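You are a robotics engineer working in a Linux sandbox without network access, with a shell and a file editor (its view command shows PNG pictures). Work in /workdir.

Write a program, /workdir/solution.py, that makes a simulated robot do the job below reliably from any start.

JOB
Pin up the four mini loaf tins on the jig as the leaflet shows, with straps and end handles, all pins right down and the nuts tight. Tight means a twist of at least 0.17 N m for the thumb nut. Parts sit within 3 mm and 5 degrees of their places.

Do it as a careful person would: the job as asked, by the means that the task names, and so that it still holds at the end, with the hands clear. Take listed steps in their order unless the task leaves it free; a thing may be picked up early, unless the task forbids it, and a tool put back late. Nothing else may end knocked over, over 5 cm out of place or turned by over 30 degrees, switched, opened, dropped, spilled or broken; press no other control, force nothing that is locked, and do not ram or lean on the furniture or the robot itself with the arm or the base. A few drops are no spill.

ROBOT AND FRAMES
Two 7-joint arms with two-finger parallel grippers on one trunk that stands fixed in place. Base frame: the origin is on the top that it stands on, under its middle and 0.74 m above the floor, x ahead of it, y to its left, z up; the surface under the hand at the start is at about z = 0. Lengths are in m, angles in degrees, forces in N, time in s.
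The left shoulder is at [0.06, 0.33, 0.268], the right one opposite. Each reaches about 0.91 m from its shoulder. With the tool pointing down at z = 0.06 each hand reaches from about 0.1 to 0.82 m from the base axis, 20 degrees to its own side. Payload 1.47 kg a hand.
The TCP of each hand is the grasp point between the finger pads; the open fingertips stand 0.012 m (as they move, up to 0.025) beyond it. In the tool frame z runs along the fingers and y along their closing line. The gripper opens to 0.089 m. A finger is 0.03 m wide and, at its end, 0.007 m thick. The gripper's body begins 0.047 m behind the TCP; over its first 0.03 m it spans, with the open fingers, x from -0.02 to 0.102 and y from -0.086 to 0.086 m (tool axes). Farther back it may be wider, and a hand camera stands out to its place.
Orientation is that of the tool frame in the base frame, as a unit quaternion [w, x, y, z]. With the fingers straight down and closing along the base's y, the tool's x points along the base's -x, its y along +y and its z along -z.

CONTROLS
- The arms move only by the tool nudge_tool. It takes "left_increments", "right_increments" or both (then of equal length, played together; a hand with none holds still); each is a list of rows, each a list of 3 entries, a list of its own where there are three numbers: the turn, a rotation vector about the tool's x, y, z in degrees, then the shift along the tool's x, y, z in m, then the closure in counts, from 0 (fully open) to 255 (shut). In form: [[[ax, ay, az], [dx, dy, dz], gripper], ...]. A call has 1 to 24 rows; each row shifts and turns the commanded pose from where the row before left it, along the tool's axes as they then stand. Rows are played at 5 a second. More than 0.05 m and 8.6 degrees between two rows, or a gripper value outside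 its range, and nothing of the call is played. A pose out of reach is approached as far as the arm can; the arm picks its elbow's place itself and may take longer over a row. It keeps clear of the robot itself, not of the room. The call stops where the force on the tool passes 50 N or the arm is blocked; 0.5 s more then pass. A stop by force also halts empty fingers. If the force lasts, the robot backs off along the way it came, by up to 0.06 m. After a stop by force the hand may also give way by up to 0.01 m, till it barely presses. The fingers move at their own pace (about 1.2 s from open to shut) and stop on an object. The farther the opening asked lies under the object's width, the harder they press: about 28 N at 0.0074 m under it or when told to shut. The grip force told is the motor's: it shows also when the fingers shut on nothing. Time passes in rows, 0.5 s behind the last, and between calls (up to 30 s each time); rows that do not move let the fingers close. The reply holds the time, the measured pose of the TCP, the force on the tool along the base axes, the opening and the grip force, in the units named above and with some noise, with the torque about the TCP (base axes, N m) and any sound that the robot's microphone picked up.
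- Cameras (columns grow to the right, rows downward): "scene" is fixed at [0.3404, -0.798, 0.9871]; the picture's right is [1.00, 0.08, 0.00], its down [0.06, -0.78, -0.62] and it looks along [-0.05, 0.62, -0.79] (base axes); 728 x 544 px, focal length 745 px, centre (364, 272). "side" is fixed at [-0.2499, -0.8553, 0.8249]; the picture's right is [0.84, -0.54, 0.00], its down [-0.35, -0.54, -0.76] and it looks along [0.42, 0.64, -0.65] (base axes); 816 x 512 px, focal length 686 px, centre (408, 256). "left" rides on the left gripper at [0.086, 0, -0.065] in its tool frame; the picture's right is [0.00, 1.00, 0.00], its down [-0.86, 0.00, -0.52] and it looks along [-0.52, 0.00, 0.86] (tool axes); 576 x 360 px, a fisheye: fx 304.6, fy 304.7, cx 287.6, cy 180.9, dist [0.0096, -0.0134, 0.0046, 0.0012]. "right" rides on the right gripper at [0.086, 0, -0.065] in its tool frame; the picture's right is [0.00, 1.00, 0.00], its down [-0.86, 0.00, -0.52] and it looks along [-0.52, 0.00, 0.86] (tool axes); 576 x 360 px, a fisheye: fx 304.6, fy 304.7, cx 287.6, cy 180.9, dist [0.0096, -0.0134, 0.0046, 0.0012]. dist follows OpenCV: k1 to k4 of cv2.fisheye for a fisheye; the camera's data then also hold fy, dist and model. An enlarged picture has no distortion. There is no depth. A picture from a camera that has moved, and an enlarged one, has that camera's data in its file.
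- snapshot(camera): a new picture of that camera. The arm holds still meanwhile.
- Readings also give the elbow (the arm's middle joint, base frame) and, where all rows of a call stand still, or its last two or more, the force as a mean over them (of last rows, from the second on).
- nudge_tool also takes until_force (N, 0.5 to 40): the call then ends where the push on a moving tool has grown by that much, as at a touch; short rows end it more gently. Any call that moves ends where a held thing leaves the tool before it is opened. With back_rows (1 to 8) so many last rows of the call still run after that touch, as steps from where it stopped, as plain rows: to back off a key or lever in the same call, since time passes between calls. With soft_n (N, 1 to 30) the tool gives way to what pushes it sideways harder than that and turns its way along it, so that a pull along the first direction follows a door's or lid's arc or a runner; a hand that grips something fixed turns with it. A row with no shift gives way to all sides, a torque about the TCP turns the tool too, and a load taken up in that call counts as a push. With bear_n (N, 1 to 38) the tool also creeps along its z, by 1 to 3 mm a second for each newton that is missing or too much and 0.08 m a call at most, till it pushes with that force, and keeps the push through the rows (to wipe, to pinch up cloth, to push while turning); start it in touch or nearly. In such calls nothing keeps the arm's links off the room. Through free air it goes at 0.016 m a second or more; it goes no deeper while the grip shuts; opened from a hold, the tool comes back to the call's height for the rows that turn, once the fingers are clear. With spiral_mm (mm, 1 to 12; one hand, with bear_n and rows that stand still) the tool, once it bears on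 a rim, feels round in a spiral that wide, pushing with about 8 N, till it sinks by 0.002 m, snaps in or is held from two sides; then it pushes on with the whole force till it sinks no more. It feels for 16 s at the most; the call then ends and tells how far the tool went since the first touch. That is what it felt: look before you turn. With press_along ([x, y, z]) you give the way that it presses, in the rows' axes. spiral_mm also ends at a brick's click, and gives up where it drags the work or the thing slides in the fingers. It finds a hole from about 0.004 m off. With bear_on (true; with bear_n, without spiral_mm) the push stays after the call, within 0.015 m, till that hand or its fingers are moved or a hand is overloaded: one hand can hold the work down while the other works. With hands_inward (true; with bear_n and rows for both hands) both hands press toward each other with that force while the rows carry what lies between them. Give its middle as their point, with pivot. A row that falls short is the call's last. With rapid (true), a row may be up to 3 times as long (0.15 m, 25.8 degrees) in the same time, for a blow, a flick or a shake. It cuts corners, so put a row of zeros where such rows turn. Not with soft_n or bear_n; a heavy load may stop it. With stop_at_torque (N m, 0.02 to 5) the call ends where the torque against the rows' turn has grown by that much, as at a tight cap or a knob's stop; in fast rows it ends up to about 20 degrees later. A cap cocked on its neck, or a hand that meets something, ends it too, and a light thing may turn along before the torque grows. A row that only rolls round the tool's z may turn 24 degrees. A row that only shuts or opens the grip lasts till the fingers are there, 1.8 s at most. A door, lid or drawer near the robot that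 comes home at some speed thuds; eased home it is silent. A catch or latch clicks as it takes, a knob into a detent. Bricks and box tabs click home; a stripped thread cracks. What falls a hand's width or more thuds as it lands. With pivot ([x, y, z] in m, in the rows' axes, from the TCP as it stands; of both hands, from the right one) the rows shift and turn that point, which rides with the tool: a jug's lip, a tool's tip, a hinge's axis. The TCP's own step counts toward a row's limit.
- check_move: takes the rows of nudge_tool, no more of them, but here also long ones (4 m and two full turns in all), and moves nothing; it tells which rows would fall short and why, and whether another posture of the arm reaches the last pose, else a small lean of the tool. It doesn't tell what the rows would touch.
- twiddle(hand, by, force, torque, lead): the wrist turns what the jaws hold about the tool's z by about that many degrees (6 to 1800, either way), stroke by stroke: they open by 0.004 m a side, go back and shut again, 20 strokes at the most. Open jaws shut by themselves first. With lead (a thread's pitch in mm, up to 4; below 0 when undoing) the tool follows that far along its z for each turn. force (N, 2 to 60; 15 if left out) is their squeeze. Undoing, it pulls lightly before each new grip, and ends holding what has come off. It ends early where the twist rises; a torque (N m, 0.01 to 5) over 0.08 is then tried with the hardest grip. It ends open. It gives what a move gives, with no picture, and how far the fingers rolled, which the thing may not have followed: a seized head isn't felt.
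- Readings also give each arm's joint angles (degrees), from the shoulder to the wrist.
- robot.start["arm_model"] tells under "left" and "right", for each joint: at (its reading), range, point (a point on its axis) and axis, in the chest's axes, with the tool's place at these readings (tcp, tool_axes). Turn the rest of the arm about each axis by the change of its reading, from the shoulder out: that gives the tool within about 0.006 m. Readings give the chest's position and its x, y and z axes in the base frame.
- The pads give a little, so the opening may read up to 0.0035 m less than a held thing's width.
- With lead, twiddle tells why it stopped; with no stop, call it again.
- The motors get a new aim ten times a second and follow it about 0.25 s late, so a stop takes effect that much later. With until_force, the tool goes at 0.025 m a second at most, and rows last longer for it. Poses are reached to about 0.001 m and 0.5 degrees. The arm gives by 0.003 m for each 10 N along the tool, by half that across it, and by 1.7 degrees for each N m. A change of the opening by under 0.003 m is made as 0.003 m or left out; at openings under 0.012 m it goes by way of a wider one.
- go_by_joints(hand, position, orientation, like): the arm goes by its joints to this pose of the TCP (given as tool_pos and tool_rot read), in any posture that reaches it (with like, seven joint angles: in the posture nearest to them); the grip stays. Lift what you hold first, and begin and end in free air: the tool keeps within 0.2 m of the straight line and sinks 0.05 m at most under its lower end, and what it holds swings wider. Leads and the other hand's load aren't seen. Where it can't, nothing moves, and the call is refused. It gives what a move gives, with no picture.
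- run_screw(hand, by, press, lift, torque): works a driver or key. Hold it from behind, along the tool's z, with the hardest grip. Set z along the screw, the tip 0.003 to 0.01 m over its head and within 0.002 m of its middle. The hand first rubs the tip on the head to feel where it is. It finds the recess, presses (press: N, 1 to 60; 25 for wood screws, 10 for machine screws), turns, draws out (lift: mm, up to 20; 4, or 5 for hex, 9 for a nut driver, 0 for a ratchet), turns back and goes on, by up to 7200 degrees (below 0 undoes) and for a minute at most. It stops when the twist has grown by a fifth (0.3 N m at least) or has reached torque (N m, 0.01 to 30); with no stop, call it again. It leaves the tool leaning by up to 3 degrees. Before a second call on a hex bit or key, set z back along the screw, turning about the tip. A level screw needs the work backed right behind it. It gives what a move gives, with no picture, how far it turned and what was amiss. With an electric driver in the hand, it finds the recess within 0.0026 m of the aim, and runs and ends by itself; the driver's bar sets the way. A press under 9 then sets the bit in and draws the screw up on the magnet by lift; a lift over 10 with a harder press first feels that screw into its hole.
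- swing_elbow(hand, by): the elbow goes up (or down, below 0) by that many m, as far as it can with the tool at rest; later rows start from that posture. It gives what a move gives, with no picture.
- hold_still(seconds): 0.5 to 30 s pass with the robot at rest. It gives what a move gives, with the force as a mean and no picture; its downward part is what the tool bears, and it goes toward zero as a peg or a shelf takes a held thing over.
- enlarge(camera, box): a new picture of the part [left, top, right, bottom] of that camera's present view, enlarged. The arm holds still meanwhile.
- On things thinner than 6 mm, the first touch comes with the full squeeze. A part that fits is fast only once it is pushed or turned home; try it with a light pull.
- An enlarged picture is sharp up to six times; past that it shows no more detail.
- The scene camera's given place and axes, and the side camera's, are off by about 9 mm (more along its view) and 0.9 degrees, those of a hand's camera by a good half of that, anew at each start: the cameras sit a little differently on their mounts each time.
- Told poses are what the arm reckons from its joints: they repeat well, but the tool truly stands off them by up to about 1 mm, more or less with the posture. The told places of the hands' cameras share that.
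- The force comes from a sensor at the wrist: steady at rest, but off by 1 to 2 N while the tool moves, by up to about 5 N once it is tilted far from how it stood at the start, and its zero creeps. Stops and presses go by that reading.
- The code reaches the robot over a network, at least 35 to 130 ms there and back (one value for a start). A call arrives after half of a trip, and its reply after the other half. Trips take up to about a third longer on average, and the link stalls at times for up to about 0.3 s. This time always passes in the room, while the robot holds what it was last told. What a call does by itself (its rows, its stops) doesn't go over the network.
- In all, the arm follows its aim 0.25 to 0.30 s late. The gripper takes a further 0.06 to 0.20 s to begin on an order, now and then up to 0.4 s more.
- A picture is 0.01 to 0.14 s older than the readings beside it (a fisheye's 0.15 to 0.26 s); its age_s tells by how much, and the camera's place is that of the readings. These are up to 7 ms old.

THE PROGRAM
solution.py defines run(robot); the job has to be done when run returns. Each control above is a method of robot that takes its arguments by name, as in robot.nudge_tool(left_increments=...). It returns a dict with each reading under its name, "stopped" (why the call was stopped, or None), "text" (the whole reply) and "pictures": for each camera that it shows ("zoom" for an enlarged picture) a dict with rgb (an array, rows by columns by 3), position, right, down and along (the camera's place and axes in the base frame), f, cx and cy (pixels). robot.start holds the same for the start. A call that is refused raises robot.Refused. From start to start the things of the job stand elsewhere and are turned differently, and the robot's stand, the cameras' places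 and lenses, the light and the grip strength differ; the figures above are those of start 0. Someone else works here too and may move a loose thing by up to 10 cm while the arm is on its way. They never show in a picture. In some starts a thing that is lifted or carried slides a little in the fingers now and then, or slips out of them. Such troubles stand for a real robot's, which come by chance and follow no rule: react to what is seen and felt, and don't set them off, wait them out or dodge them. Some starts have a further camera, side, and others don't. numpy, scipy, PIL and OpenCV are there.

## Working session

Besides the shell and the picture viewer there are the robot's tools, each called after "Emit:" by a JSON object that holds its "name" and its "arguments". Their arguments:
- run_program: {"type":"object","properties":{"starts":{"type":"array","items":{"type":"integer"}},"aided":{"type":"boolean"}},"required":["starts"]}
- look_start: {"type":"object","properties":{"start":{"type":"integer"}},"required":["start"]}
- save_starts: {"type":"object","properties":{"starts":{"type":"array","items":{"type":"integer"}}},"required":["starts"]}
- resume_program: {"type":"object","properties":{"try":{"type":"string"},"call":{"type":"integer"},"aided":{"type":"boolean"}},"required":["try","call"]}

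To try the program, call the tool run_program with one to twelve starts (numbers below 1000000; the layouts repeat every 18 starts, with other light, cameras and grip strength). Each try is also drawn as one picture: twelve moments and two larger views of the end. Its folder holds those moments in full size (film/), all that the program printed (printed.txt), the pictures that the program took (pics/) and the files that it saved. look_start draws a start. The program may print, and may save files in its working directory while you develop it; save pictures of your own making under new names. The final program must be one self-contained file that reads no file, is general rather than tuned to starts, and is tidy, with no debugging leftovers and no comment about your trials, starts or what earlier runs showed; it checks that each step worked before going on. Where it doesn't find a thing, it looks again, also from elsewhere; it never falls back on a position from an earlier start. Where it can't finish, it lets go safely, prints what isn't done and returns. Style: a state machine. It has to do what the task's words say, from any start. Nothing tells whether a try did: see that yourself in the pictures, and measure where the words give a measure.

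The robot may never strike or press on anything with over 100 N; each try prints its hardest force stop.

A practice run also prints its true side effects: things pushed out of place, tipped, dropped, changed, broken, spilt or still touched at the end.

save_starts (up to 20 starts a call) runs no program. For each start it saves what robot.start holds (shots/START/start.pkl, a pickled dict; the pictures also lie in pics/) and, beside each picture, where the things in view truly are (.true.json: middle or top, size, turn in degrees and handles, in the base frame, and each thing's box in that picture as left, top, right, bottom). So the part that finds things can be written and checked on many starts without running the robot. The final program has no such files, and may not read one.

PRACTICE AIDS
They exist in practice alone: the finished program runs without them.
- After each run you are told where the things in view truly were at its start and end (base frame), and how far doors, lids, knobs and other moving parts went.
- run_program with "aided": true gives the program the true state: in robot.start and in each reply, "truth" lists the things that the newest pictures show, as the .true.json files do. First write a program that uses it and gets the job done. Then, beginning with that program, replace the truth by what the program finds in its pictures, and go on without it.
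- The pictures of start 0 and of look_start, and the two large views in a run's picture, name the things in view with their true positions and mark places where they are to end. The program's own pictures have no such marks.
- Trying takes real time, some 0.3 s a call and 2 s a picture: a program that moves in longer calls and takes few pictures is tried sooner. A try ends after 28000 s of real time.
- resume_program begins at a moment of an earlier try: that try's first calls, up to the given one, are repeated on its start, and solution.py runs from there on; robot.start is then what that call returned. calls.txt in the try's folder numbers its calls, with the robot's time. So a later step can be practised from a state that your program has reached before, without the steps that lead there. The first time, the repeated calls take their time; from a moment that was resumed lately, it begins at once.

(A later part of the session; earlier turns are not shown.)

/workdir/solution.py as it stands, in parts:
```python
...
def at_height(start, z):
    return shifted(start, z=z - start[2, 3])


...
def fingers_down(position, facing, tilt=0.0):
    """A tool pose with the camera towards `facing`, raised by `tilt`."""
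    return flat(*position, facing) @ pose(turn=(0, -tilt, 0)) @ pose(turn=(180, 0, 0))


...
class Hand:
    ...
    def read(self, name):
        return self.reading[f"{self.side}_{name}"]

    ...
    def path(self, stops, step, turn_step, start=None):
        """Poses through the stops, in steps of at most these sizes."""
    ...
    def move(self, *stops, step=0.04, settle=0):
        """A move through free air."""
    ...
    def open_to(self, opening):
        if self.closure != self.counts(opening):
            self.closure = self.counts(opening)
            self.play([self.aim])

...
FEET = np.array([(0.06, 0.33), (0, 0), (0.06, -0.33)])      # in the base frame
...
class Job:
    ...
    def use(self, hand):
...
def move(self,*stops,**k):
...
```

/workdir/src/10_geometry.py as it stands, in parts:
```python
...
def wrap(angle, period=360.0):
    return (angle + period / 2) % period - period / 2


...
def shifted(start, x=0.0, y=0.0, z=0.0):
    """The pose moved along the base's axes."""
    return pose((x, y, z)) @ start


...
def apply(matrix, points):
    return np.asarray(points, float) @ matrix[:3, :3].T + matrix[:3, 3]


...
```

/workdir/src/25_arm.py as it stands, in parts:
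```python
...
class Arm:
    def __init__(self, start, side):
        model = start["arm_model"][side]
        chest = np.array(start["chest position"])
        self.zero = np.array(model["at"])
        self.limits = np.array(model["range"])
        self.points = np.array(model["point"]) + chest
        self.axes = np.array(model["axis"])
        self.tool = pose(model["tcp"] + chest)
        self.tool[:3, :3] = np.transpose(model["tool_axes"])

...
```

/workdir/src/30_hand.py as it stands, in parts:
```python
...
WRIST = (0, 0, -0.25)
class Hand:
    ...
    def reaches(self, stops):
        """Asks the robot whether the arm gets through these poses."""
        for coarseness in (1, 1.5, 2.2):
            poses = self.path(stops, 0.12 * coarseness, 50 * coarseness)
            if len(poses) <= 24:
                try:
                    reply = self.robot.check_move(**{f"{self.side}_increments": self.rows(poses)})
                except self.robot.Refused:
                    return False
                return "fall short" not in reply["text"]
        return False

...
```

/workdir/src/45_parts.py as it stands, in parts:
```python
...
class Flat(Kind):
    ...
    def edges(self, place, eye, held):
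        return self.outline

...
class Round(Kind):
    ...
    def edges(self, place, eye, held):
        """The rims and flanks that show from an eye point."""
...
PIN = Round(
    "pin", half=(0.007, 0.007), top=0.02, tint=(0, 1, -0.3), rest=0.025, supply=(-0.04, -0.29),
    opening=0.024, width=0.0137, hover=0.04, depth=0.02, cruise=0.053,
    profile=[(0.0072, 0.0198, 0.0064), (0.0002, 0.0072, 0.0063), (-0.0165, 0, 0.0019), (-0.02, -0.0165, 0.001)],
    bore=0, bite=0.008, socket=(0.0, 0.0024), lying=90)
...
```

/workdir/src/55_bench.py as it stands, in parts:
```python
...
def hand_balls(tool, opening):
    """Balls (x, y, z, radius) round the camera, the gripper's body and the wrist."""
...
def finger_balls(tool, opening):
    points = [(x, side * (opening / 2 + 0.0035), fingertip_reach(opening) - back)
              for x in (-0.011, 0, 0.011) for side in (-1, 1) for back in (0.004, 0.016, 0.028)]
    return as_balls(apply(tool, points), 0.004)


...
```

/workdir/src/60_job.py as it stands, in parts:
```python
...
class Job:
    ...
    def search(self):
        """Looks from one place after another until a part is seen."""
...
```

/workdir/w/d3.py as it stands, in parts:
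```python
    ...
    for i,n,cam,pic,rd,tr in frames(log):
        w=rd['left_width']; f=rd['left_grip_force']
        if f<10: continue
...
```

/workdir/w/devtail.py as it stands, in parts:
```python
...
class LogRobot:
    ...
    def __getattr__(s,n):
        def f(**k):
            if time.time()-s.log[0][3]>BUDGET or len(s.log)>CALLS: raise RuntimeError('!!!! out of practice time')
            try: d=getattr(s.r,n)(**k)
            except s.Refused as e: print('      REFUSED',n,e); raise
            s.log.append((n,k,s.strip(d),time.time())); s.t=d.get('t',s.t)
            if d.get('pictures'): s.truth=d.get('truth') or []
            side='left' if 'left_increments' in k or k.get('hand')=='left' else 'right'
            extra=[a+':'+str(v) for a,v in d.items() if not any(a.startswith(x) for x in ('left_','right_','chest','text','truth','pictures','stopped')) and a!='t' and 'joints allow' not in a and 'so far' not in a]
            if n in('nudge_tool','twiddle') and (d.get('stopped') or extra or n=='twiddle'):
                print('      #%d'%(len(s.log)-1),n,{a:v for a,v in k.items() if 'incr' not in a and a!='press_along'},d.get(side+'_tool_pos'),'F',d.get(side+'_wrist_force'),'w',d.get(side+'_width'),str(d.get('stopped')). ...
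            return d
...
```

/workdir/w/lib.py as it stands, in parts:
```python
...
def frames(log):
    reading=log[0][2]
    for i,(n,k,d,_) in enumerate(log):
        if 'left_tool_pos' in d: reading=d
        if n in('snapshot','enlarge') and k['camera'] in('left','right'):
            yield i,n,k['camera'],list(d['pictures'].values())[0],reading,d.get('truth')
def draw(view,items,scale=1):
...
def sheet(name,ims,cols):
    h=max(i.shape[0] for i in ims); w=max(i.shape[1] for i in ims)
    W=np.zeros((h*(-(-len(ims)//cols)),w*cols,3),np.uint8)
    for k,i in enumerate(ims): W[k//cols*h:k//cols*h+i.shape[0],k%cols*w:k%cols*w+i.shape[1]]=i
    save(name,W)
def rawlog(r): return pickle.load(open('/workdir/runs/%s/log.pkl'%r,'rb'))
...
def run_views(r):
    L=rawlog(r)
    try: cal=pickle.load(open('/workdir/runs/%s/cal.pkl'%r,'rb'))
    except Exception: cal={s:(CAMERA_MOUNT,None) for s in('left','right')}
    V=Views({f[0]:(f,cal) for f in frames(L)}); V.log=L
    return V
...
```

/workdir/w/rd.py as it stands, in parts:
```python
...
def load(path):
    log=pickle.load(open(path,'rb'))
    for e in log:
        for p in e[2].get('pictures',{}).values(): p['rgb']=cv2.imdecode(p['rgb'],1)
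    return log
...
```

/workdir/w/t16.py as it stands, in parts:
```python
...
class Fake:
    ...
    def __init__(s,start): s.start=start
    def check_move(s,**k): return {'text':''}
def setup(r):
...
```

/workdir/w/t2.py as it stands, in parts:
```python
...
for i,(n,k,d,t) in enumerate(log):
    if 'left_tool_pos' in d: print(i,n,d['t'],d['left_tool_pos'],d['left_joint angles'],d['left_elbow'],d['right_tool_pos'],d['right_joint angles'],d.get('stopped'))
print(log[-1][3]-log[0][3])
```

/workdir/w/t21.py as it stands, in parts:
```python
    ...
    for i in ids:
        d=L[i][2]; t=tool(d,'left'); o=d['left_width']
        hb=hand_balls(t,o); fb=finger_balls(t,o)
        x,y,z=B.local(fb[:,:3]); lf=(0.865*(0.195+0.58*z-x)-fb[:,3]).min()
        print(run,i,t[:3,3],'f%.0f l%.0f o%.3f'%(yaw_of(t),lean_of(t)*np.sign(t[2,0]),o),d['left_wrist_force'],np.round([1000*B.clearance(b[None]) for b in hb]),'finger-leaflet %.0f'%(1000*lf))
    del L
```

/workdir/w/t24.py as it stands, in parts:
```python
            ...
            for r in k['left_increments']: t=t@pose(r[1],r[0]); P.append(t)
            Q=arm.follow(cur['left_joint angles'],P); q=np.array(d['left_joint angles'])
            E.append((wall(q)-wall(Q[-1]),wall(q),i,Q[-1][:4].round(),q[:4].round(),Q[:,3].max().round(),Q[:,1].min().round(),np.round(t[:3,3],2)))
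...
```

View /workdir/runs/016_start1/film.png

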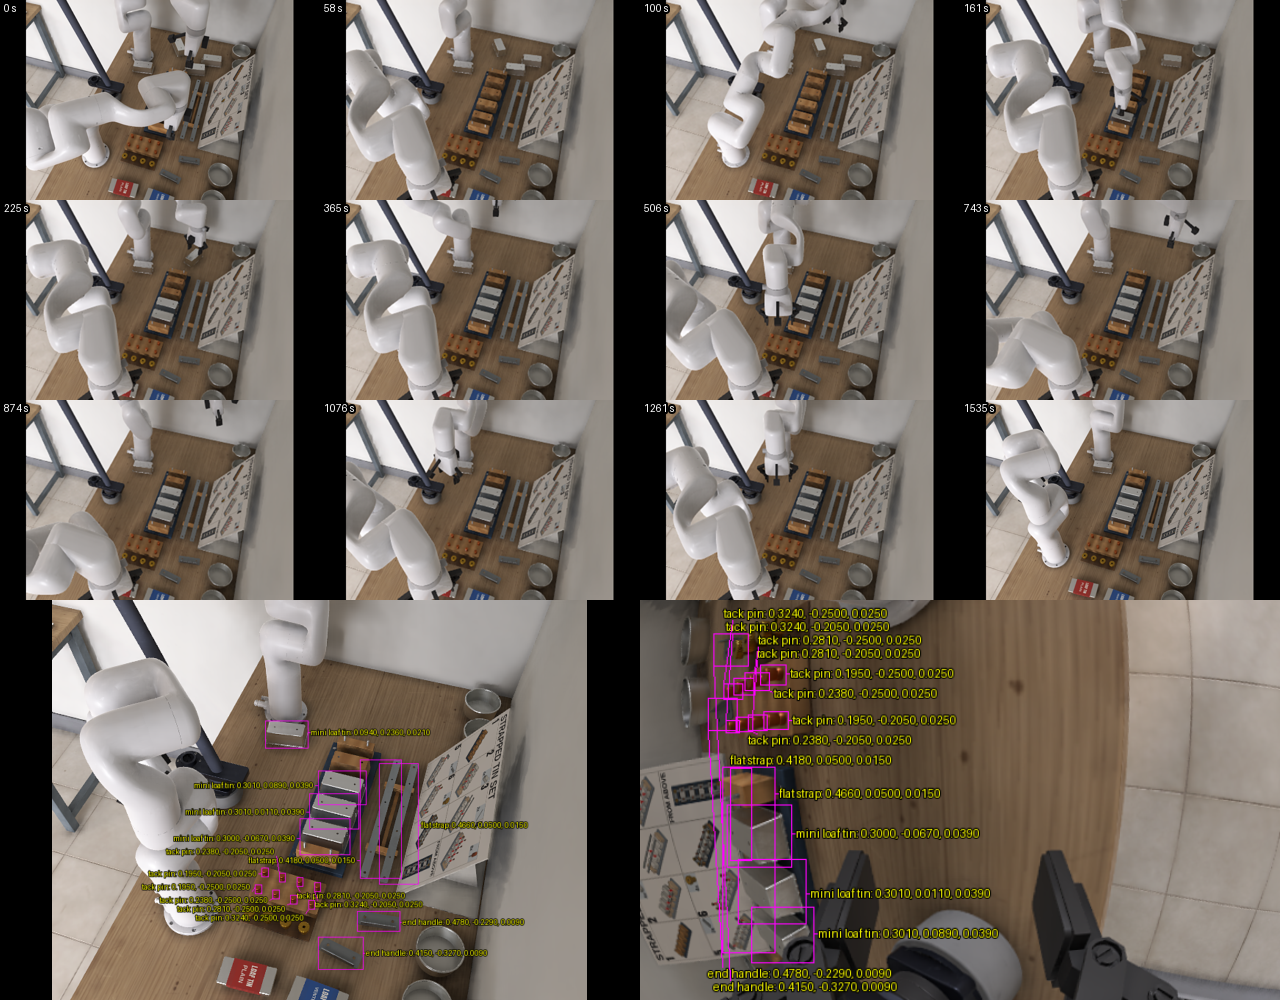

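```bash
cd /workdir; cat > w/q1.py <<'E'
from lib import *
import re
for r,rng in (('016_start1',range(153,176)),('016_start12',range(110,131))):
  L=rawlog(r); print(r)
  for i in rng:
    n,k,d,_=L[i]
    if n=='check_move':
        side='left' if 'left_increments' in k else 'right'
        rows=k[side+'_increments']
        if 'fall short' in d['text'] and i>rng[0]+8 or i in(154,155): print(i,side,len(rows),d['text'][:420].replace('\n',' | '))
    else: print(i,n,[d.get(s+'_joint angles') for s in('left','right')],d.get('right_tool_pos'))
  print(L[0][2]['arm_model']['left']['range'],L[0][2]['arm_model']['right']['range'])
  del L
E
cd w; python3 q1.py
```

```text
016_start1
153 enlarge [None, None] None
154 nudge_tool [[22.8, -2.9, -15.6, 51.6, -1.2, 131.0, 6.3], [-64.4, -23.4, 15.0, 107.1, 5.7, 95.7, -5.0]] [0.3104, -0.57, 0.4205]
155 right 12 right hand would fall short: row 12 (row 12: the arm would meet the robot's body; short by 0.057 m and 0.0 degrees; no clear posture reaches the last pose from here)
157 nudge_tool [[22.7, -2.8, -15.6, 51.5, -1.2, 131.1, 6.2], [-64.4, -23.4, 15.0, 107.0, 5.7, 95.7, -5.0]] [0.3104, -0.5701, 0.4205]
166 nudge_tool [[22.7, -2.8, -15.6, 51.5, -1.2, 131.1, 6.2], [-64.4, -23.4, 15.0, 107.0, 5.7, 95.7, -5.0]] [0.3104, -0.5701, 0.4205]
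167 right 12 right hand would fall short: row 12 (row 12: the arm would meet the robot's body; short by 0.058 m and 0.0 degrees; no clear posture reaches the last pose from here)
168 right 12 right hand would fall short: row 10, 11, 12 (row 10: the arm would meet the other arm; short by 0.005 m and 1.0 degrees; no clear posture reaches the last pose from here)
169 right 13 right hand would fall short: row 11, 12, 13 (row 11: the arm would meet the other arm; short by 0.043 m and 8.0 degrees; no clear posture reaches the last pose from here)
170 right 14 right hand would fall short: row 12, 13, 14 (row 12: the arm would meet the robot's body; short by 0.015 m and 1.0 degrees; no clear posture reaches the last pose from here)
171 right 14 right hand would fall short: row 14 (row 14: the arm would meet the robot's body; short by 0.044 m and 0.0 degrees; no clear posture reaches the last pose from here)
172 right 13 right hand would fall short: row 13 (row 13: the arm would meet the robot's body; short by 0.004 m and 0.0 degrees; no clear posture reaches the last pose from here; it does with the tool turned by [7.0, -12.0, -5.0] degrees about the base axes)
173 right 16 right hand would fall short: row 14, 15, 16 (row 14: the arm would meet the other arm; short by 0.071 m and 12.0 degrees; no clear posture reaches the last pose from here)
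174 nudge_tool [[22.7, -2.8, -15.6, 51.5, -1.2, 131.1, 6.2], [-64.4, -23.4, 15.0, 107.0, 5.7, 95.7, -5.0]] [0.3104, -0.5701, 0.4205]
[[-175.0, 175.0], [-116.0, 118.0], [-175.0, 175.0], [-3.0, 181.0], [-175.0, 175.0], [-95.0, 178.0], [-175.0, 175.0]] [[-175.0, 175.0], [-116.0, 118.0], [-175.0, 175.0], [-3.0, 181.0], [-175.0, 175.0], [-95.0, 178.0], [-175.0, 175.0]]
016_start12
110 enlarge [None, None] None
111 swing_elbow [[24.5, -42.5, -16.3, 167.4, -13.1, 55.2, 20.2], [-23.6, -23.2, -14.6, 107.1, -5.5, 95.5, 7.3]] [0.3115, -0.5701, 0.4196]
120 swing_elbow [[24.6, -42.6, -16.5, 167.4, -13.2, 55.2, 20.2], [-23.6, -23.2, -14.6, 107.1, -5.5, 95.5, 7.3]] [0.3115, -0.5701, 0.4196]
121 left 7 left hand would fall short: row 7 (row 7: the arm would meet the robot's body; short by 0.07 m and 0.0 degrees; no clear posture reaches the last pose from here)
122 swing_elbow [[24.6, -42.6, -16.5, 167.4, -13.2, 55.2, 20.2], [-23.6, -23.2, -14.6, 107.1, -5.5, 95.5, 7.3]] [0.3115, -0.5701, 0.4196]
123 left 5 left hand would fall short: row 5 (row 5: the arm would meet the robot's body; short by 0.039 m and 0.0 degrees; no clear posture reaches the last pose from here)
124 left 6 left hand would fall short: row 6 (row 6: the arm would meet the robot's body; short by 0.039 m and 0.0 degrees; no clear posture reaches the last pose from here)
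125 left 5 left hand would fall short: row 5 (row 5: the arm would meet the robot's body; short by 0.042 m and 0.0 degrees; no clear posture reaches the last pose from here)
126 left 5 left hand would fall short: row 5 (row 5: the arm would meet the robot's body; short by 0.045 m and 0.0 degrees; no clear posture reaches the last pose from here)
127 left 6 left hand would fall short: row 4, 5, 6 (row 4: the arm would meet the robot's body; short by 0.03 m and 13.0 degrees; no clear posture reaches the last pose from here)
128 left 6 left hand would fall short: row 6 (row 6: the arm would meet the robot's body; short by 0.042 m and 0.0 degrees; no clear posture reaches the last pose from here)
129 left 6 left hand would fall short: row 4, 5, 6 (row 4: the arm would meet the robot's body; short by 0.012 m and 23.0 degrees; no clear posture reaches the last pose from here)
130 left 5 left hand would fall short: row 5 (row 5: the arm would meet the robot's body; short by 0.061 m and 0.0 degrees; no clear posture reaches the last pose from here)
[[-175.0, 175.0], [-116.0, 118.0], [-175.0, 175.0], [-3.0, 181.0], [-175.0, 175.0], [-95.0, 178.0], [-175.0, 175.0]] [[-175.0, 175.0], [-116.0, 118.0], [-175.0, 175.0], [-3.0, 181.0], [-175.0, 175.0], [-95.0, 178.0], [-175.0, 175.0]]
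```

```bash
cd /workdir; cat > w/probe3.py <<'E'

import pickle,re
def run(robot):
    job=Job(robot); out=[]; rng=np.random.default_rng(0)
    for side in (1,0):
        hand=job.hands[side]; job.hand=None; job.use(hand)
        hand.move(fingers_down((0.35,0.05 if side else 0.25,0.3),30 if side else -20),settle=2)
        for opening in (0.004,0.063):
            hand.open_to(opening)
            for n in range(130):
                foot=FEET[0] if rng.random()<0.8 else FEET[1]
                b=rng.uniform(-100,0) if side else rng.uniform(-110,60)
                if foot[1]==0: b=rng.uniform(-60,60)
                u=np.array([np.cos(np.radians(b)),np.sin(np.radians(b))])
                facing=rng.uniform(-180,180); tilt=rng.choice([0,0,15,-15,30,-30,45,-45]); z=rng.choice([0.03,0.06,0.1])
                a=fingers_down((*(foot+0.24*u),z),facing,tilt); e=fingers_down((*(foot+0.02*u),z),facing,tilt)
                poses=hand.path([at_height(a,0.3),a],0.12,50)+[e]
                if len(poses)>24: continue
                try: t=robot.check_move(**{hand.side+'_increments':hand.rows(poses)})['text']
                except robot.Refused as x: t='REFUSED '+str(x)
                out.append(dict(side=hand.side,opening=opening,foot=foot,poses=poses,text=t,aim=hand.aim,joints=hand.read('joint angles'),facing=facing,tilt=tilt,b=b,z=z))
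    pickle.dump(out,open('probe.pkl','wb'))
E
cp solution.py w/last_dev.py; cat src/*.py w/probe3.py > solution.py; python3 -c "import solution"
```

```text
(no output)
```

Emit:
{"name": "run_program", "arguments": {"starts": [1]}}

```text
start 1: the program ran to its end; ended at 70 s after 529 calls; force stops 0; side effects: none; picture: runs/017_start1/film.png
truly, at the start (base frame, m): mini loaf tin middle [0.094, 0.236, 0.021], turned 98.0 degrees; mini loaf tin middle [0.25, 0.453, 0.021], turned 32.0 degrees; mini loaf tin middle [0.381, 0.308, 0.021], turned -80.0 degrees; mini loaf tin middle [0.459, 0.402, 0.021], turned -82.0 degrees; flat strap middle [0.418, 0.05, 0.015], turned -90.0 degrees; flat strap middle [0.466, 0.05, 0.015], turned -90.0 degrees; tack pin middle [0.195, -0.205, 0.025], turned -90.0 degrees; tack pin middle [0.195, -0.25, 0.025], turned -90.0 degrees; tack pin middle [0.238, -0.205, 0.025], turned -90.0 degrees; tack pin middle [0.238, -0.25, 0.025], turned -90.0 degrees; tack pin middle [0.281, -0.205, 0.025], turned -90.0 degrees; tack pin middle [0.281, -0.25, 0.025], turned -90.0 degrees; tack pin middle [0.324, -0.205, 0.025], turned -90.0 degrees; tack pin middle [0.324, -0.25, 0.025], turned -90.0 degrees; end handle middle [0.478, -0.229, 0.009], turned -82.0 degrees; end handle middle [0.415, -0.327, 0.009], turned -101.0 degrees
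truly, at the end (base frame, m): mini loaf tin middle [0.094, 0.236, 0.021], turned 98.0 degrees; mini loaf tin middle [0.25, 0.453, 0.021], turned 32.0 degrees; mini loaf tin middle [0.381, 0.308, 0.021], turned -80.0 degrees; mini loaf tin middle [0.459, 0.402, 0.021], turned -82.0 degrees; flat strap middle [0.418, 0.05, 0.015], turned -90.0 degrees; flat strap middle [0.466, 0.05, 0.015], turned -90.0 degrees; tack pin middle [0.195, -0.205, 0.025], turned -90.0 degrees; tack pin middle [0.195, -0.25, 0.025], turned -90.0 degrees; tack pin middle [0.238, -0.205, 0.025], turned -90.0 degrees; tack pin middle [0.238, -0.25, 0.025], turned -90.0 degrees; tack pin middle [0.281, -0.205, 0.025], turned -90.0 degrees; tack pin middle [0.281, -0.25, 0.025], turned -90.0 degrees; tack pin middle [0.324, -0.205, 0.025], turned -90.0 degrees; tack pin middle [0.324, -0.25, 0.025], turned -90.0 degrees; end handle middle [0.478, -0.229, 0.009], turned -82.0 degrees; end handle middle [0.415, -0.327, 0.009], turned -101.0 degrees
```

```bash
cd /workdir; cat > w/q2.py <<'E'
from lib import *
import re
P=pickle.load(open('/workdir/runs/017_start1/probe.pkl','rb'))
D=[]; why=Counter()
for p in P:
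    m=re.search(r'\(row (\d+): (.*?); short by ([\d.]+) m and ([\d.]+) deg',p['text'])
    if not m: why[p['text'][:40]]+=1; continue
    last=int(m[1])==len(p['poses']); why[(p['side'],last,m[2][:40])]+=1
    if last and ('body' in m[2] or 'other arm' in m[2] or 'itself' in m[2]):
        e,a=p['poses'][-1],p['poses'][-2]; u=(a-e)[:3,3]; u/=np.linalg.norm(u)
        p['stop']=shifted(e,*(u*float(m[3]))); p['r']=0.02+float(m[3]); p['why']=m[2]; D.append(p)
for k,v in why.most_common(): print(k,v)
pickle.dump(D,open('/workdir/w/probeD.pkl','wb'))
for side in('right','left'):
  for foot in (0.33,0):
    print(side,foot)
    for p in sorted([p for p in D if p['side']==side and p['foot'][1]==foot],key=lambda p:(p['tilt'],abs(wrap(p['facing']-p['b']-180))))[::2]:
        B=hand_balls(p['stop'],p['opening']); d=np.linalg.norm(B[:,:2]-p['foot'],axis=1)-B[:,3]
        print('  t%3d rel%4.0f b%4.0f z%.2f o%.2f r%.3f model %.3f ball %d %s'%(p['tilt'],wrap(p['facing']-p['b']-180),p['b'],p['z'],p['opening'],p['r'],d.min(),d.argmin(),p['why'][18:30]))
E
cd w; python3 q2.py | head -170
```

```text
('left', True, "the arm would meet the robot's body") 155
('right', True, "the arm would meet the robot's body") 125
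('right', True, 'the arm would meet the other arm') 61
('right', False, 'the arm is stretched') 28
('right', False, 'the arm would meet the other arm') 27
('left', True, 'joint 4 at its end (1 is at the shoulder') 25
('left', False, 'joint 2, 4 at its end (1 is at the shoul') 19
('left', True, 'joint 2, 4 at its end (1 is at the shoul') 18
('left', False, "the arm would meet the robot's body") 18
('right', False, "the arm would meet the robot's body") 15
('left', False, 'the arm would meet the other arm') 11
('left', True, 'joint 4, 7 at its end (1 is at the shoul') 9
('left', False, 'joint 4 at its end (1 is at the shoulder') 3
('right', False, 'joint 2, 4 at its end (1 is at the shoul') 2
('left', False, 'the arm is stretched') 2
('right', False, 'joint 1, 7 at its end (1 is at the shoul') 1
('right', True, 'joint 1 at its end (1 is at the shoulder') 1
right 0.33
  t-45 rel -41 b -88 z0.03 o0.06 r0.178 model 0.062 ball 8  the robot's
  t-45 rel -51 b -88 z0.03 o0.06 r0.158 model 0.063 ball 5  the robot's
  t-45 rel -91 b -58 z0.03 o0.00 r0.130 model 0.094 ball 3  the robot's
  t-45 rel 116 b -50 z0.03 o0.00 r0.096 model 0.084 ball 4  the other a
  t-45 rel-139 b -51 z0.10 o0.06 r0.116 model 0.113 ball 3  the robot's
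  t-45 rel-158 b -72 z0.06 o0.00 r0.100 model 0.117 ball 3  the robot's
  t-45 rel-163 b -34 z0.03 o0.06 r0.107 model 0.129 ball 3  the robot's
  t-30 rel  -8 b -44 z0.03 o0.06 r0.230 model 0.014 ball 9  the other a
  t-30 rel -18 b -55 z0.03 o0.00 r0.215 model 0.017 ball 9  the other a
  t-30 rel  33 b -12 z0.06 o0.00 r0.200 model 0.041 ball 9  the other a
  t-30 rel -91 b -43 z0.10 o0.06 r0.144 model 0.074 ball 3  the robot's
  t-30 rel -99 b -57 z0.06 o0.06 r0.134 model 0.071 ball 3  the robot's
  t-30 rel 112 b -29 z0.03 o0.06 r0.124 model 0.076 ball 4  the robot's
  t-30 rel 150 b -62 z0.03 o0.06 r0.099 model 0.088 ball 2  the other a
  t-30 rel 155 b -39 z0.10 o0.00 r0.107 model 0.097 ball 2  the robot's
  t-30 rel 179 b -20 z0.03 o0.06 r0.093 model 0.085 ball 2  the robot's
  t-15 rel  64 b  -5 z0.10 o0.00 r0.131 model 0.049 ball 9  the robot's
  t-15 rel  87 b -61 z0.06 o0.00 r0.152 model 0.098 ball 9  the other a
  t-15 rel 107 b -45 z0.06 o0.06 r0.125 model 0.060 ball 4  the robot's
  t-15 rel 130 b -74 z0.10 o0.00 r0.134 model 0.094 ball 2  the other a
  t-15 rel-140 b -71 z0.10 o0.00 r0.105 model 0.064 ball 2  the other a
  t-15 rel 170 b -53 z0.10 o0.06 r0.100 model 0.058 ball 2  the other a
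  t-15 rel-172 b -33 z0.03 o0.06 r0.102 model 0.060 ball 2  the robot's
  t  0 rel   5 b -77 z0.10 o0.00 r0.171 model 0.062 ball 0  the other a
  t  0 rel  12 b -51 z0.10 o0.00 r0.173 model 0.066 ball 0  the other a
  t  0 rel  24 b -74 z0.03 o0.06 r0.163 model 0.067 ball 0  the robot's
  t  0 rel  27 b -95 z0.10 o0.06 r0.175 model 0.082 ball 0  the other a
  t  0 rel  30 b -23 z0.03 o0.06 r0.145 model 0.058 ball 0  the robot's
  t  0 rel  45 b -16 z0.10 o0.00 r0.122 model 0.052 ball 9  the robot's
  t  0 rel -51 b -80 z0.10 o0.00 r0.171 model 0.101 ball 9  the other a
  t  0 rel -68 b -34 z0.06 o0.06 r0.134 model 0.062 ball 5  the robot's
  t  0 rel -79 b -30 z0.03 o0.00 r0.135 model 0.065 ball 9  the robot's
  t  0 rel -81 b  -8 z0.03 o0.06 r0.162 model 0.087 ball 5  the robot's
  t  0 rel  88 b -73 z0.03 o0.00 r0.142 model 0.072 ball 9  the other a
  t  0 rel  99 b -73 z0.10 o0.06 r0.148 model 0.073 ball 4  the other a
  t  0 rel-119 b -50 z0.10 o0.00 r0.125 model 0.055 ball 9  the other a
  t  0 rel-125 b -89 z0.03 o0.00 r0.166 model 0.096 ball 9  the other a
  t  0 rel-129 b -27 z0.10 o0.06 r0.122 model 0.052 ball 9  the robot's
  t  0 rel 143 b -29 z0.10 o0.06 r0.120 model 0.050 ball 9  the other a
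  t  0 rel-155 b -46 z0.10 o0.00 r0.122 model 0.052 ball 2  the other a
  t  0 rel 160 b -36 z0.06 o0.06 r0.126 model 0.053 ball 2  the robot's
  t  0 rel 180 b -62 z0.06 o0.06 r0.126 model 0.050 ball 2  the other a
  t 15 rel  18 b -19 z0.06 o0.00 r0.148 model 0.063 ball 0  the robot's
  t 15 rel  30 b -23 z0.03 o0.06 r0.134 model 0.060 ball 0  the robot's
  t 15 rel -53 b -42 z0.10 o0.06 r0.120 model 0.072 ball 0  the robot's
  t 15 rel -63 b -36 z0.03 o0.00 r0.123 model 0.086 ball 0  the robot's
  t 15 rel -72 b -39 z0.06 o0.00 r0.113 model 0.074 ball 5  the robot's
  t 15 rel -81 b  -0 z0.10 o0.00 r0.123 model 0.081 ball 5  the robot's
  t 15 rel  91 b -73 z0.03 o0.06 r0.151 model 0.077 ball 6  the robot's
  t 15 rel 103 b -93 z0.06 o0.06 r0.147 model 0.069 ball 4  the robot's
  t 15 rel 131 b -53 z0.06 o0.06 r0.140 model 0.037 ball 9  the other a
  t 15 rel 136 b -68 z0.10 o0.00 r0.152 model 0.041 ball 9  the other a
  t 15 rel 141 b -23 z0.10 o0.06 r0.149 model 0.031 ball 9  the other a
  t 15 rel-143 b -85 z0.10 o0.06 r0.221 model 0.096 ball 9  the other a
  t 15 rel-154 b -17 z0.10 o0.06 r0.157 model 0.023 ball 9  the other a
  t 30 rel  -6 b -50 z0.03 o0.06 r0.116 model 0.050 ball 0  the robot's
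  t 30 rel  62 b -70 z0.06 o0.06 r0.119 model 0.078 ball 6  the robot's
  t 30 rel  91 b -86 z0.06 o0.00 r0.122 model 0.080 ball 6  the robot's
  t 30 rel -95 b -62 z0.10 o0.00 r0.166 model 0.121 ball 7  the other a
  t 30 rel 111 b -42 z0.10 o0.00 r0.129 model 0.071 ball 7  the robot's
  t 30 rel-118 b -88 z0.06 o0.06 r0.193 model 0.106 ball 3  the other a
  t 30 rel-167 b -22 z0.03 o0.06 r0.228 model 0.019 ball 9  the other a
  t 30 rel 179 b -14 z0.03 o0.06 r0.236 model 0.016 ball 9  the other a
  t 45 rel  10 b -30 z0.03 o0.00 r0.101 model 0.062 ball 0  the robot's
  t 45 rel -24 b -26 z0.10 o0.06 r0.105 model 0.068 ball 0  the robot's
  t 45 rel -31 b -24 z0.03 o0.06 r0.111 model 0.075 ball 0  the robot's
  t 45 rel -42 b -23 z0.06 o0.00 r0.109 model 0.074 ball 0  the robot's
  t 45 rel -66 b -64 z0.10 o0.00 r0.094 model 0.065 ball 0  the robot's
  t 45 rel -81 b -23 z0.06 o0.06 r0.130 model 0.077 ball 5  the robot's
  t 45 rel  85 b -76 z0.06 o0.06 r0.133 model 0.075 ball 6  the robot's
  t 45 rel-103 b -35 z0.06 o0.00 r0.137 model 0.089 ball 5  the robot's
  t 45 rel-119 b -41 z0.10 o0.00 r0.177 model 0.105 ball 7  the other a
right 0
  t-45 rel  -4 b -40 z0.10 o0.00 r0.184 model -0.039 ball 9  the robot's
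  t-45 rel  33 b  35 z0.03 o0.06 r0.133 model 0.023 ball 8  the robot's
  t-45 rel-136 b  -8 z0.10 o0.06 r0.072 model 0.076 ball 3  the robot's
  t-45 rel 162 b  29 z0.10 o0.06 r0.052 model 0.075 ball 2  the robot's
  t-45 rel-176 b   2 z0.10 o0.06 r0.035 model 0.059 ball 2  the robot's
  t-30 rel  17 b -19 z0.03 o0.00 r0.177 model -0.015 ball 9  the robot's
  t-30 rel -23 b -59 z0.10 o0.00 r0.096 model -0.016 ball 8  the robot's
  t-30 rel 122 b -11 z0.03 o0.00 r0.072 model 0.054 ball 2  the robot's
  t-15 rel -76 b -37 z0.10 o0.06 r0.087 model 0.010 ball 5  the robot's
  t  0 rel  45 b -33 z0.03 o0.06 r0.089 model 0.019 ball 9  the robot's
  t  0 rel -59 b  -4 z0.10 o0.00 r0.057 model -0.013 ball 9  the robot's
  t  0 rel  95 b  -3 z0.03 o0.00 r0.089 model 0.019 ball 9  the robot's
  t  0 rel 125 b -38 z0.10 o0.06 r0.072 model 0.002 ball 9  the robot's
  t  0 rel 162 b  55 z0.06 o0.00 r0.071 model -0.001 ball 2  the robot's
  t 15 rel  19 b -21 z0.10 o0.00 r0.074 model 0.000 ball 0  the robot's
  t 15 rel 111 b  41 z0.10 o0.00 r0.067 model 0.012 ball 9  the robot's
  t 30 rel -25 b  10 z0.10 o0.00 r0.060 model 0.004 ball 0  the robot's
  t 30 rel -54 b  23 z0.10 o0.00 r0.055 model 0.022 ball 0  the robot's
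  t 30 rel  95 b  24 z0.03 o0.00 r0.087 model 0.045 ball 6  the robot's
  t 30 rel-137 b -16 z0.06 o0.00 r0.089 model 0.012 ball 7  the robot's
  t 45 rel -61 b   4 z0.06 o0.00 r0.074 model 0.044 ball 0  the robot's
  t 45 rel-148 b  22 z0.10 o0.00 r0.097 model 0.001 ball 7  the robot's
left 0.33
  t-45 rel  48 b -14 z0.03 o0.00 r0.220 model 0.107 ball 9  the robot's
  t-45 rel -66 b-104 z0.03 o0.00 r0.133 model 0.073 ball 7  the robot's
  t-45 rel  73 b   3 z0.06 o0.00 r0.147 model 0.094 ball 7  the robot's
  t-45 rel -76 b -76 z0.03 o0.06 r0.159 model 0.080 ball 3  the robot's
  t-45 rel  92 b  27 z0.06 o0.00 r0.136 model 0.100 ball 4  the robot's
  t-45 rel-120 b  17 z0.10 o0.06 r0.127 model 0.099 ball 3  the robot's
  t-45 rel-132 b -58 z0.03 o0.06 r0.119 model 0.108 ball 3  the robot's
  t-45 rel 140 b -37 z0.10 o0.00 r0.107 model 0.113 ball 4  the robot's
  t-45 rel 142 b  33 z0.10 o0.00 r0.105 model 0.112 ball 4  the robot's
  t-45 rel 155 b -25 z0.10 o0.06 r0.107 model 0.122 ball 4  the robot's
  t-30 rel  69 b  54 z0.10 o0.00 r0.136 model 0.077 ball 7  the robot's
  t-30 rel 100 b-101 z0.06 o0.00 r0.124 model 0.088 ball 4  the robot's
  t-30 rel 116 b -50 z0.03 o0.06 r0.119 model 0.076 ball 4  the robot's
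  t-30 rel-124 b -31 z0.06 o0.06 r0.129 model 0.093 ball 3  the robot's
  t-30 rel 134 b -71 z0.06 o0.06 r0.112 model 0.089 ball 4  the robot's
  t-30 rel 147 b -24 z0.03 o0.06 r0.112 model 0.100 ball 2  the robot's
  t-30 rel-172 b -28 z0.06 o0.06 r0.109 model 0.101 ball 2  the robot's
  t-30 rel 174 b -77 z0.03 o0.00 r0.086 model 0.078 ball 2  the robot's
  t-15 rel  35 b   3 z0.06 o0.06 r0.229 model 0.102 ball 9  the robot's
  t-15 rel 109 b   1 z0.10 o0.06 r0.136 model 0.072 ball 4  the robot's
  t-15 rel-149 b  47 z0.03 o0.06 r0.122 model 0.081 ball 2  the robot's
  t-15 rel-176 b  11 z0.06 o0.00 r0.108 model 0.066 ball 2  the robot's
  t  0 rel   3 b -42 z0.06 o0.06 r0.178 model 0.068 ball 0  the robot's
  t  0 rel -11 b  42 z0.10 o0.06 r0.180 model 0.073 ball 0  the robot's
  t  0 rel -18 b -53 z0.03 o0.06 r0.207 model 0.104 ball 0  the robot's
  t  0 rel  28 b  12 z0.10 o0.06 r0.159 model 0.069 ball 0  the robot's
  t  0 rel -32 b  36 z0.03 o0.00 r0.207 model 0.118 ball 0  the robot's
  t  0 rel  95 b -60 z0.10 o0.06 r0.142 model 0.067 ball 4  the robot's
  t  0 rel 101 b -66 z0.03 o0.06 r0.196 model 0.121 ball 4  the robot's
  t  0 rel 118 b  14 z0.03 o0.06 r0.182 model 0.112 ball 4  the robot's
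  t  0 rel 138 b -19 z0.03 o0.06 r0.196 model 0.126 ball 9  the robot's
  t  0 rel 149 b  29 z0.03 o0.06 r0.184 model 0.114 ball 9  the robot's
  t  0 rel 156 b   4 z0.03 o0.06 r0.184 model 0.112 ball 2  the robot's
  t  0 rel-162 b  -4 z0.03 o0.00 r0.196 model 0.123 ball 2  the robot's
  t 15 rel   7 b -62 z0.06 o0.06 r0.151 model 0.062 ball 0  the robot's
  t 15 rel  26 b -16 z0.03 o0.00 r0.144 model 0.066 ball 0  the robot's
  t 15 rel  36 b -51 z0.03 o0.00 r0.126 model 0.059 ball 0  the robot's
  t 15 rel  65 b -44 z0.10 o0.06 r0.129 model 0.070 ball 6  the robot's
  t 15 rel -70 b -58 z0.03 o0.00 r0.159 model 0.120 ball 5  the robot's
  t 15 rel-141 b -60 z0.03 o0.00 r0.222 model 0.099 ball 9  the robot's
  t 30 rel  -6 b  57 z0.10 o0.06 r0.120 model 0.054 ball 0  the robot's
  t 30 rel  30 b -54 z0.10 o0.00 r0.118 model 0.060 ball 0  the robot's
  t 30 rel -35 b   7 z0.10 o0.00 r0.116 model 0.061 ball 0  the robot's
  t 30 rel  80 b -14 z0.03 o0.06 r0.154 model 0.090 ball 6  the robot's
  t 30 rel  85 b  29 z0.06 o0.06 r0.144 model 0.077 ball 6  the robot's
  t 30 rel 109 b -97 z0.06 o0.06 r0.174 model 0.091 ball 4  the robot's
  t 45 rel   6 b -14 z0.10 o0.00 r0.111 model 0.072 ball 0  the robot's
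  t 45 rel  13 b  -7 z0.03 o0.00 r0.108 model 0.070 ball 0  the robot's
  t 45 rel -18 b  -5 z0.03 o0.00 r0.108 model 0.070 ball 0  the robot's
  t 45 rel  30 b  58 z0.03 o0.00 r0.100 model 0.063 ball 0  the robot's
  t 45 rel -33 b -71 z0.10 o0.06 r0.104 model 0.068 ball 0  the robot's
  t 45 rel  49 b -46 z0.10 o0.06 r0.121 model 0.088 ball 0  the robot's
  t 45 rel -77 b -45 z0.10 o0.00 r0.103 model 0.077 ball 0  the robot's
  t 45 rel -89 b   2 z0.03 o0.00 r0.137 model 0.100 ball 5  the robot's
  t 45 rel-101 b -47 z0.03 o0.00 r0.140 model 0.093 ball 5  the robot's
left 0
```

```bash
cd /workdir; cat > w/q1.py <<'E'
from lib import *
V=run_views('016_start13'); L=V.log
for rng in (range(957,964),range(1010,1016),range(1062,1067)):
  for i in rng:
    n,k,d,_=L[i]
    print(i,n,len(k.get('left_increments',[])),d.get('left_tool_pos'),d.get('left_wrist_force'),d.get('left_width'),d.get('left_grip_force'),str(d.get('stopped'))[:50])
N=pickle.load(open('/workdir/runs/016_start13/notes.pkl','rb'))
ims=[]
for i,what,kind,starts,r in N:
    if i in(805,852,905,958,1010,1062):
        v=V[i][0]; ims.append(cv2.resize(draw(v,[(PIN.edges(r[0],v.eye,False),r[0],'%d %.2f'%(i,r[1]),(0,255,0))]),(420,420)))
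sheet('/workdir/w/a.png',ims,3)
E
cd w; python3 q1.py
```

```text
957 check_move 13 None None None None None
958 enlarge 0 None None None None None
959 nudge_tool 1 [0.1569, 0.2142, 0.0517] [1.4, 0.4, 0.8] 0.0248 0.1 None
960 nudge_tool 8 [0.1563, 0.2137, 0.0472] [1.3, 1.1, 0.6] 0.0248 0.1 None
961 nudge_tool 1 [0.1563, 0.2137, 0.0472] [1.4, 1.1, 0.7] 0.0 22.7 None
962 nudge_tool 1 [0.1563, 0.2137, 0.0471] [1.5, 1.1, 0.8] 0.0241 0.1 None
963 nudge_tool 3 [0.1669, 0.2141, 0.0856] [1.6, 0.8, 0.5] 0.0241 0.1 None
1010 enlarge 0 None None None None None
1011 nudge_tool 1 [0.1589, 0.2141, 0.0522] [1.5, 0.6, 0.9] 0.0245 0.0 None
1012 nudge_tool 9 [0.1568, 0.2143, 0.0442] [1.4, 0.8, 0.8] 0.0245 0.1 None
1013 nudge_tool 1 [0.1568, 0.2144, 0.0441] [1.2, 1.0, 0.8] 0.0 22.5 None
1014 nudge_tool 1 [0.1568, 0.2144, 0.0441] [1.5, 1.0, 0.8] 0.0241 0.1 None
1015 nudge_tool 3 [0.1678, 0.2147, 0.0828] [1.5, 0.5, 0.7] 0.0241 0.0 None
1062 enlarge 0 None None None None None
1063 nudge_tool 1 [0.1733, 0.2147, 0.0494] [1.7, 0.8, 0.8] 0.0248 0.0 None
1064 nudge_tool 8 [0.1599, 0.2141, 0.0295] [1.7, 0.6, 0.9] 0.0248 0.0 None
1065 nudge_tool 1 [0.1599, 0.2141, 0.0295] [1.8, 0.7, 0.7] 0.0133 28.1 None
1066 nudge_tool 5 [0.159, 0.2144, 0.0823] [1.6, 0.7, 0.4] 0.0133 28.0 None
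```

View /workdir/w/a.png

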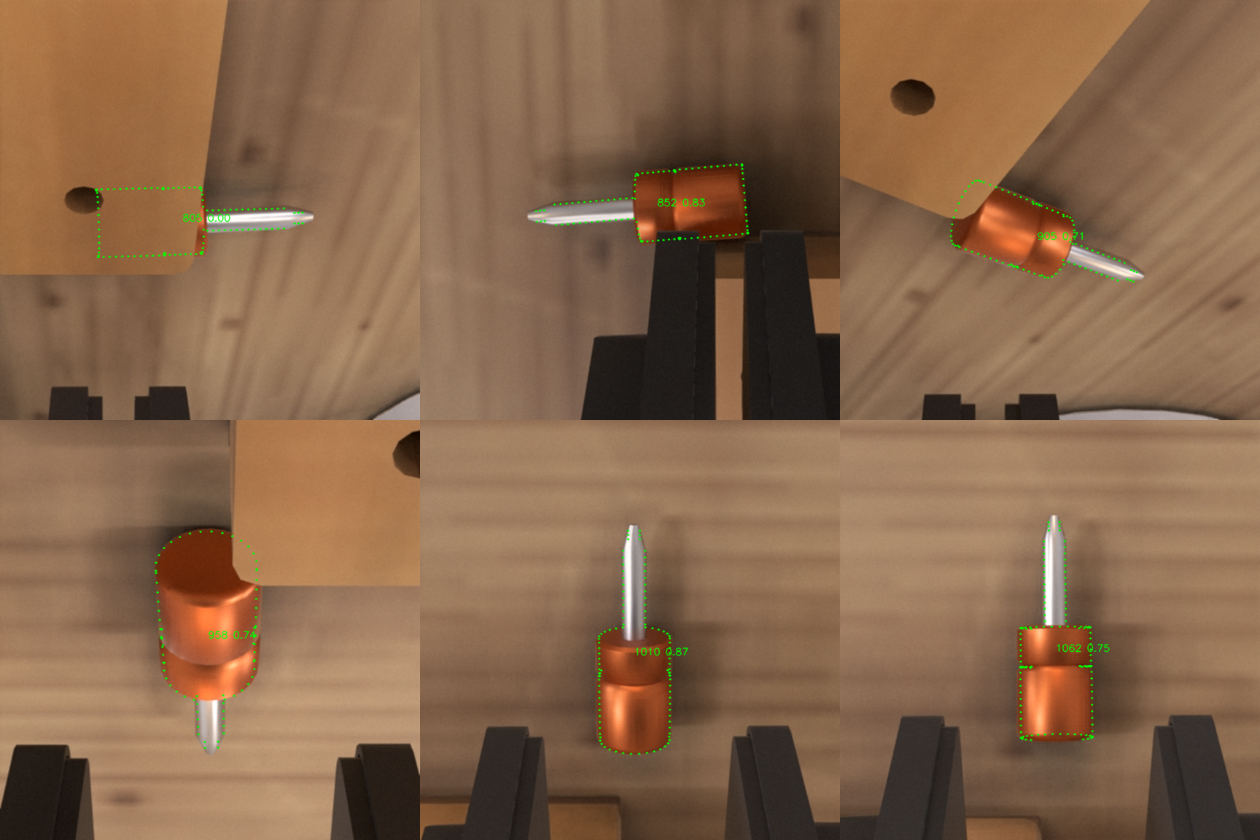

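```bash
cd /workdir; cat > w/q2.py <<'E'
from lib import *
D=pickle.load(open('/workdir/w/probeD.pkl','rb'))
for foot in(0.33,0):
  E=[p for p in D if p['foot'][1]==foot]; print(foot,len(E))
  A=np.array([np.c_[np.linalg.norm(B[:,:2]-p['foot'],axis=1)-B[:,3],B[:,2]] for p in E for B in [np.vstack([hand_balls(p['stop'],p['opening']),finger_balls(p['stop'],p['opening'])])]])
  for name,idx in (('cam',[0]),('b1',[1]),('b2',[2]),('knuckle',[3,4,5,6]),('b7',[7]),('b8',[8]),('b9',[9]),('fing',list(range(10,28)))):
    d=A[:,idx].reshape(-1,2)
    print('%8s'%name,' '.join('z<%.2f: %s'%(h,np.round(np.sort(d[(d[:,1]<h)&(d[:,1]>=l),0])[[0,2]]*1000).astype(int)) for l,h in zip([-1,.04,.08,.12,.16,.2,.25,.3],[.04,.08,.12,.16,.2,.25,.3,.5]) if ((d[:,1]<h)&(d[:,1]>=l)).sum()>2))
  m=np.min(A[:,[0,1,2,3,4,5,6,7]+list(range(10,28)),0],1)
  for side in('right','left'):
    s=[p['side']==side for p in E]
    if any(s): print(side,np.round(np.percentile(m[s],[5,25,50,75,90])*1000))
# own-arm limit: wrist radius and height at stops of the left arm where the hand itself is far from the column
P=pickle.load(open('/workdir/runs/017_start1/probe.pkl','rb'))
import re
rows=[]
for p in P:
    m=re.search(r'\(row (\d+): (.*?); short by ([\d.]+) m and ([\d.]+) deg',p['text'])
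    if m and int(m[1])==len(p['poses']) and p['side']=='left' and p['foot'][1]>0:
        e,a=p['poses'][-1],p['poses'][-2]; u=(a-e)[:3,3]; u/=np.linalg.norm(u); s=shifted(e,*(u*float(m[3])))
        B=np.vstack([hand_balls(s,p['opening'])[:8],finger_balls(s,p['opening'])]); d=(np.linalg.norm(B[:,:2]-p['foot'],axis=1)-B[:,3]).min()
        w=apply(s,WRIST); r=np.linalg.norm(w[:2]-p['foot'])
        if d>0.09: rows.append((round(r,3),round(w[2],3),round(d,3),p['tilt'],round(wrap(p['facing']-p['b']-180)),round(p['b']),m[2][:22]))
for r in sorted(rows)[::2]: print(*r)
E
cd w; python3 q2.py
```

```text
0.33 253
     cam z<0.04: [96 98] z<0.08: [ 94 101] z<0.12: [58 59] z<0.16: [50 62] z<0.20: [53 59] z<0.25: [65 67]
      b1 z<0.08: [95 97] z<0.12: [105 128] z<0.16: [77 84] z<0.20: [83 91] z<0.25: [69 83]
      b2 z<0.12: [ 99 103] z<0.16: [78 85] z<0.20: [50 60] z<0.25: [50 55]
 knuckle z<0.08: [63 78] z<0.12: [71 73] z<0.16: [60 65] z<0.20: [61 67]
      b7 z<0.12: [73 76] z<0.16: [80 80] z<0.20: [71 73] z<0.25: [68 71]
      b8 z<0.20: [62 74] z<0.25: [69 75] z<0.30: [53 58] z<0.50: [63 67]
      b9 z<0.25: [71 96] z<0.30: [14 17] z<0.50: [-6  9]
    fing z<0.04: [62 65] z<0.08: [71 73] z<0.12: [67 74]
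right [ 58.  66.  75.  87. 105.]
left [ 62.  72.  81. 100. 123.]
0 88
     cam z<0.04: [ 48 111] z<0.08: [35 41] z<0.12: [15 21] z<0.16: [29 45] z<0.20: [0 3] z<0.25: [25 58]
      b1 z<0.08: [ 47 109] z<0.12: [36 62] z<0.16: [26 38] z<0.20: [12 52] z<0.25: [-9 27]
      b2 z<0.12: [ 35 145] z<0.16: [-4  3] z<0.20: [-12   0] z<0.25: [15 35]
 knuckle z<0.08: [34 58] z<0.12: [16 25] z<0.16: [18 26] z<0.20: [10 13]
      b7 z<0.12: [30 60] z<0.16: [12 22] z<0.20: [ 0 11] z<0.25: [-4 10]
      b8 z<0.20: [22 81] z<0.25: [-11  -1] z<0.30: [-16  13] z<0.50: [-9  5]
      b9 z<0.25: [ 52 118] z<0.30: [-50   0] z<0.50: [-50 -43]
    fing z<0.04: [50 55] z<0.08: [43 44] z<0.12: [32 32]
right [-1. 12. 31. 42. 49.]
left [ 0. 13. 29. 43. 50.]
0.155 0.341 0.096 -15 3 -8 joint 2, 4 at its end 
0.155 0.341 0.119 -15 -53 24 joint 2, 4 at its end 
0.164 0.31 0.095 0 151 -68 joint 2, 4 at its end 
0.164 0.31 0.1 0 48 58 joint 2, 4 at its end 
0.167 0.207 0.128 -45 48 -14 the arm would meet the
0.168 0.271 0.126 15 164 -14 joint 4 at its end (1 
0.169 0.277 0.099 -30 62 -64 joint 4 at its end (1 
0.17 0.31 0.095 0 -77 -82 joint 4 at its end (1 
0.17 0.31 0.097 0 110 -50 joint 4 at its end (1 
0.17 0.31 0.109 0 -134 -83 joint 4 at its end (1 
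0.17 0.31 0.116 0 123 10 joint 4 at its end (1 
0.17 0.31 0.12 0 70 48 joint 4 at its end (1 
0.172 0.207 0.114 -45 55 -35 joint 4 at its end (1 
0.172 0.271 0.131 15 -156 -13 joint 4 at its end (1 
0.175 0.247 0.133 30 122 21 joint 4 at its end (1 
0.177 0.271 0.138 15 133 -47 joint 4 at its end (1 
0.178 0.301 0.138 15 147 17 joint 4 at its end (1 
0.179 0.277 0.091 30 109 -97 the arm would meet the
0.18 0.301 0.125 -15 18 -96 the arm would meet the
0.182 0.247 0.123 -30 69 48 joint 4 at its end (1 
0.182 0.28 0.112 0 118 14 the arm would meet the
0.184 0.28 0.113 0 -153 -84 the arm would meet the
0.184 0.28 0.134 0 106 -76 the arm would meet the
0.185 0.28 0.115 0 -120 -1 the arm would meet the
0.185 0.28 0.135 0 -72 -44 joint 4 at its end (1 
0.188 0.277 0.15 30 -123 44 the arm would meet the
0.193 0.237 0.094 -45 73 3 the arm would meet the
0.196 0.28 0.121 0 101 -66 the arm would meet the
0.196 0.28 0.124 0 -158 3 the arm would meet the
0.202 0.31 0.1 0 -19 40 the arm would meet the
0.207 0.28 0.1 0 -12 -12 the arm would meet the
0.207 0.28 0.118 0 -32 36 the arm would meet the
0.215 0.207 0.099 45 -95 -19 the arm would meet the
0.225 0.237 0.092 45 -85 -38 the arm would meet the
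0.227 0.237 0.1 -45 92 27 the arm would meet the
0.397 0.237 0.197 -45 149 -78 the arm would meet the
```

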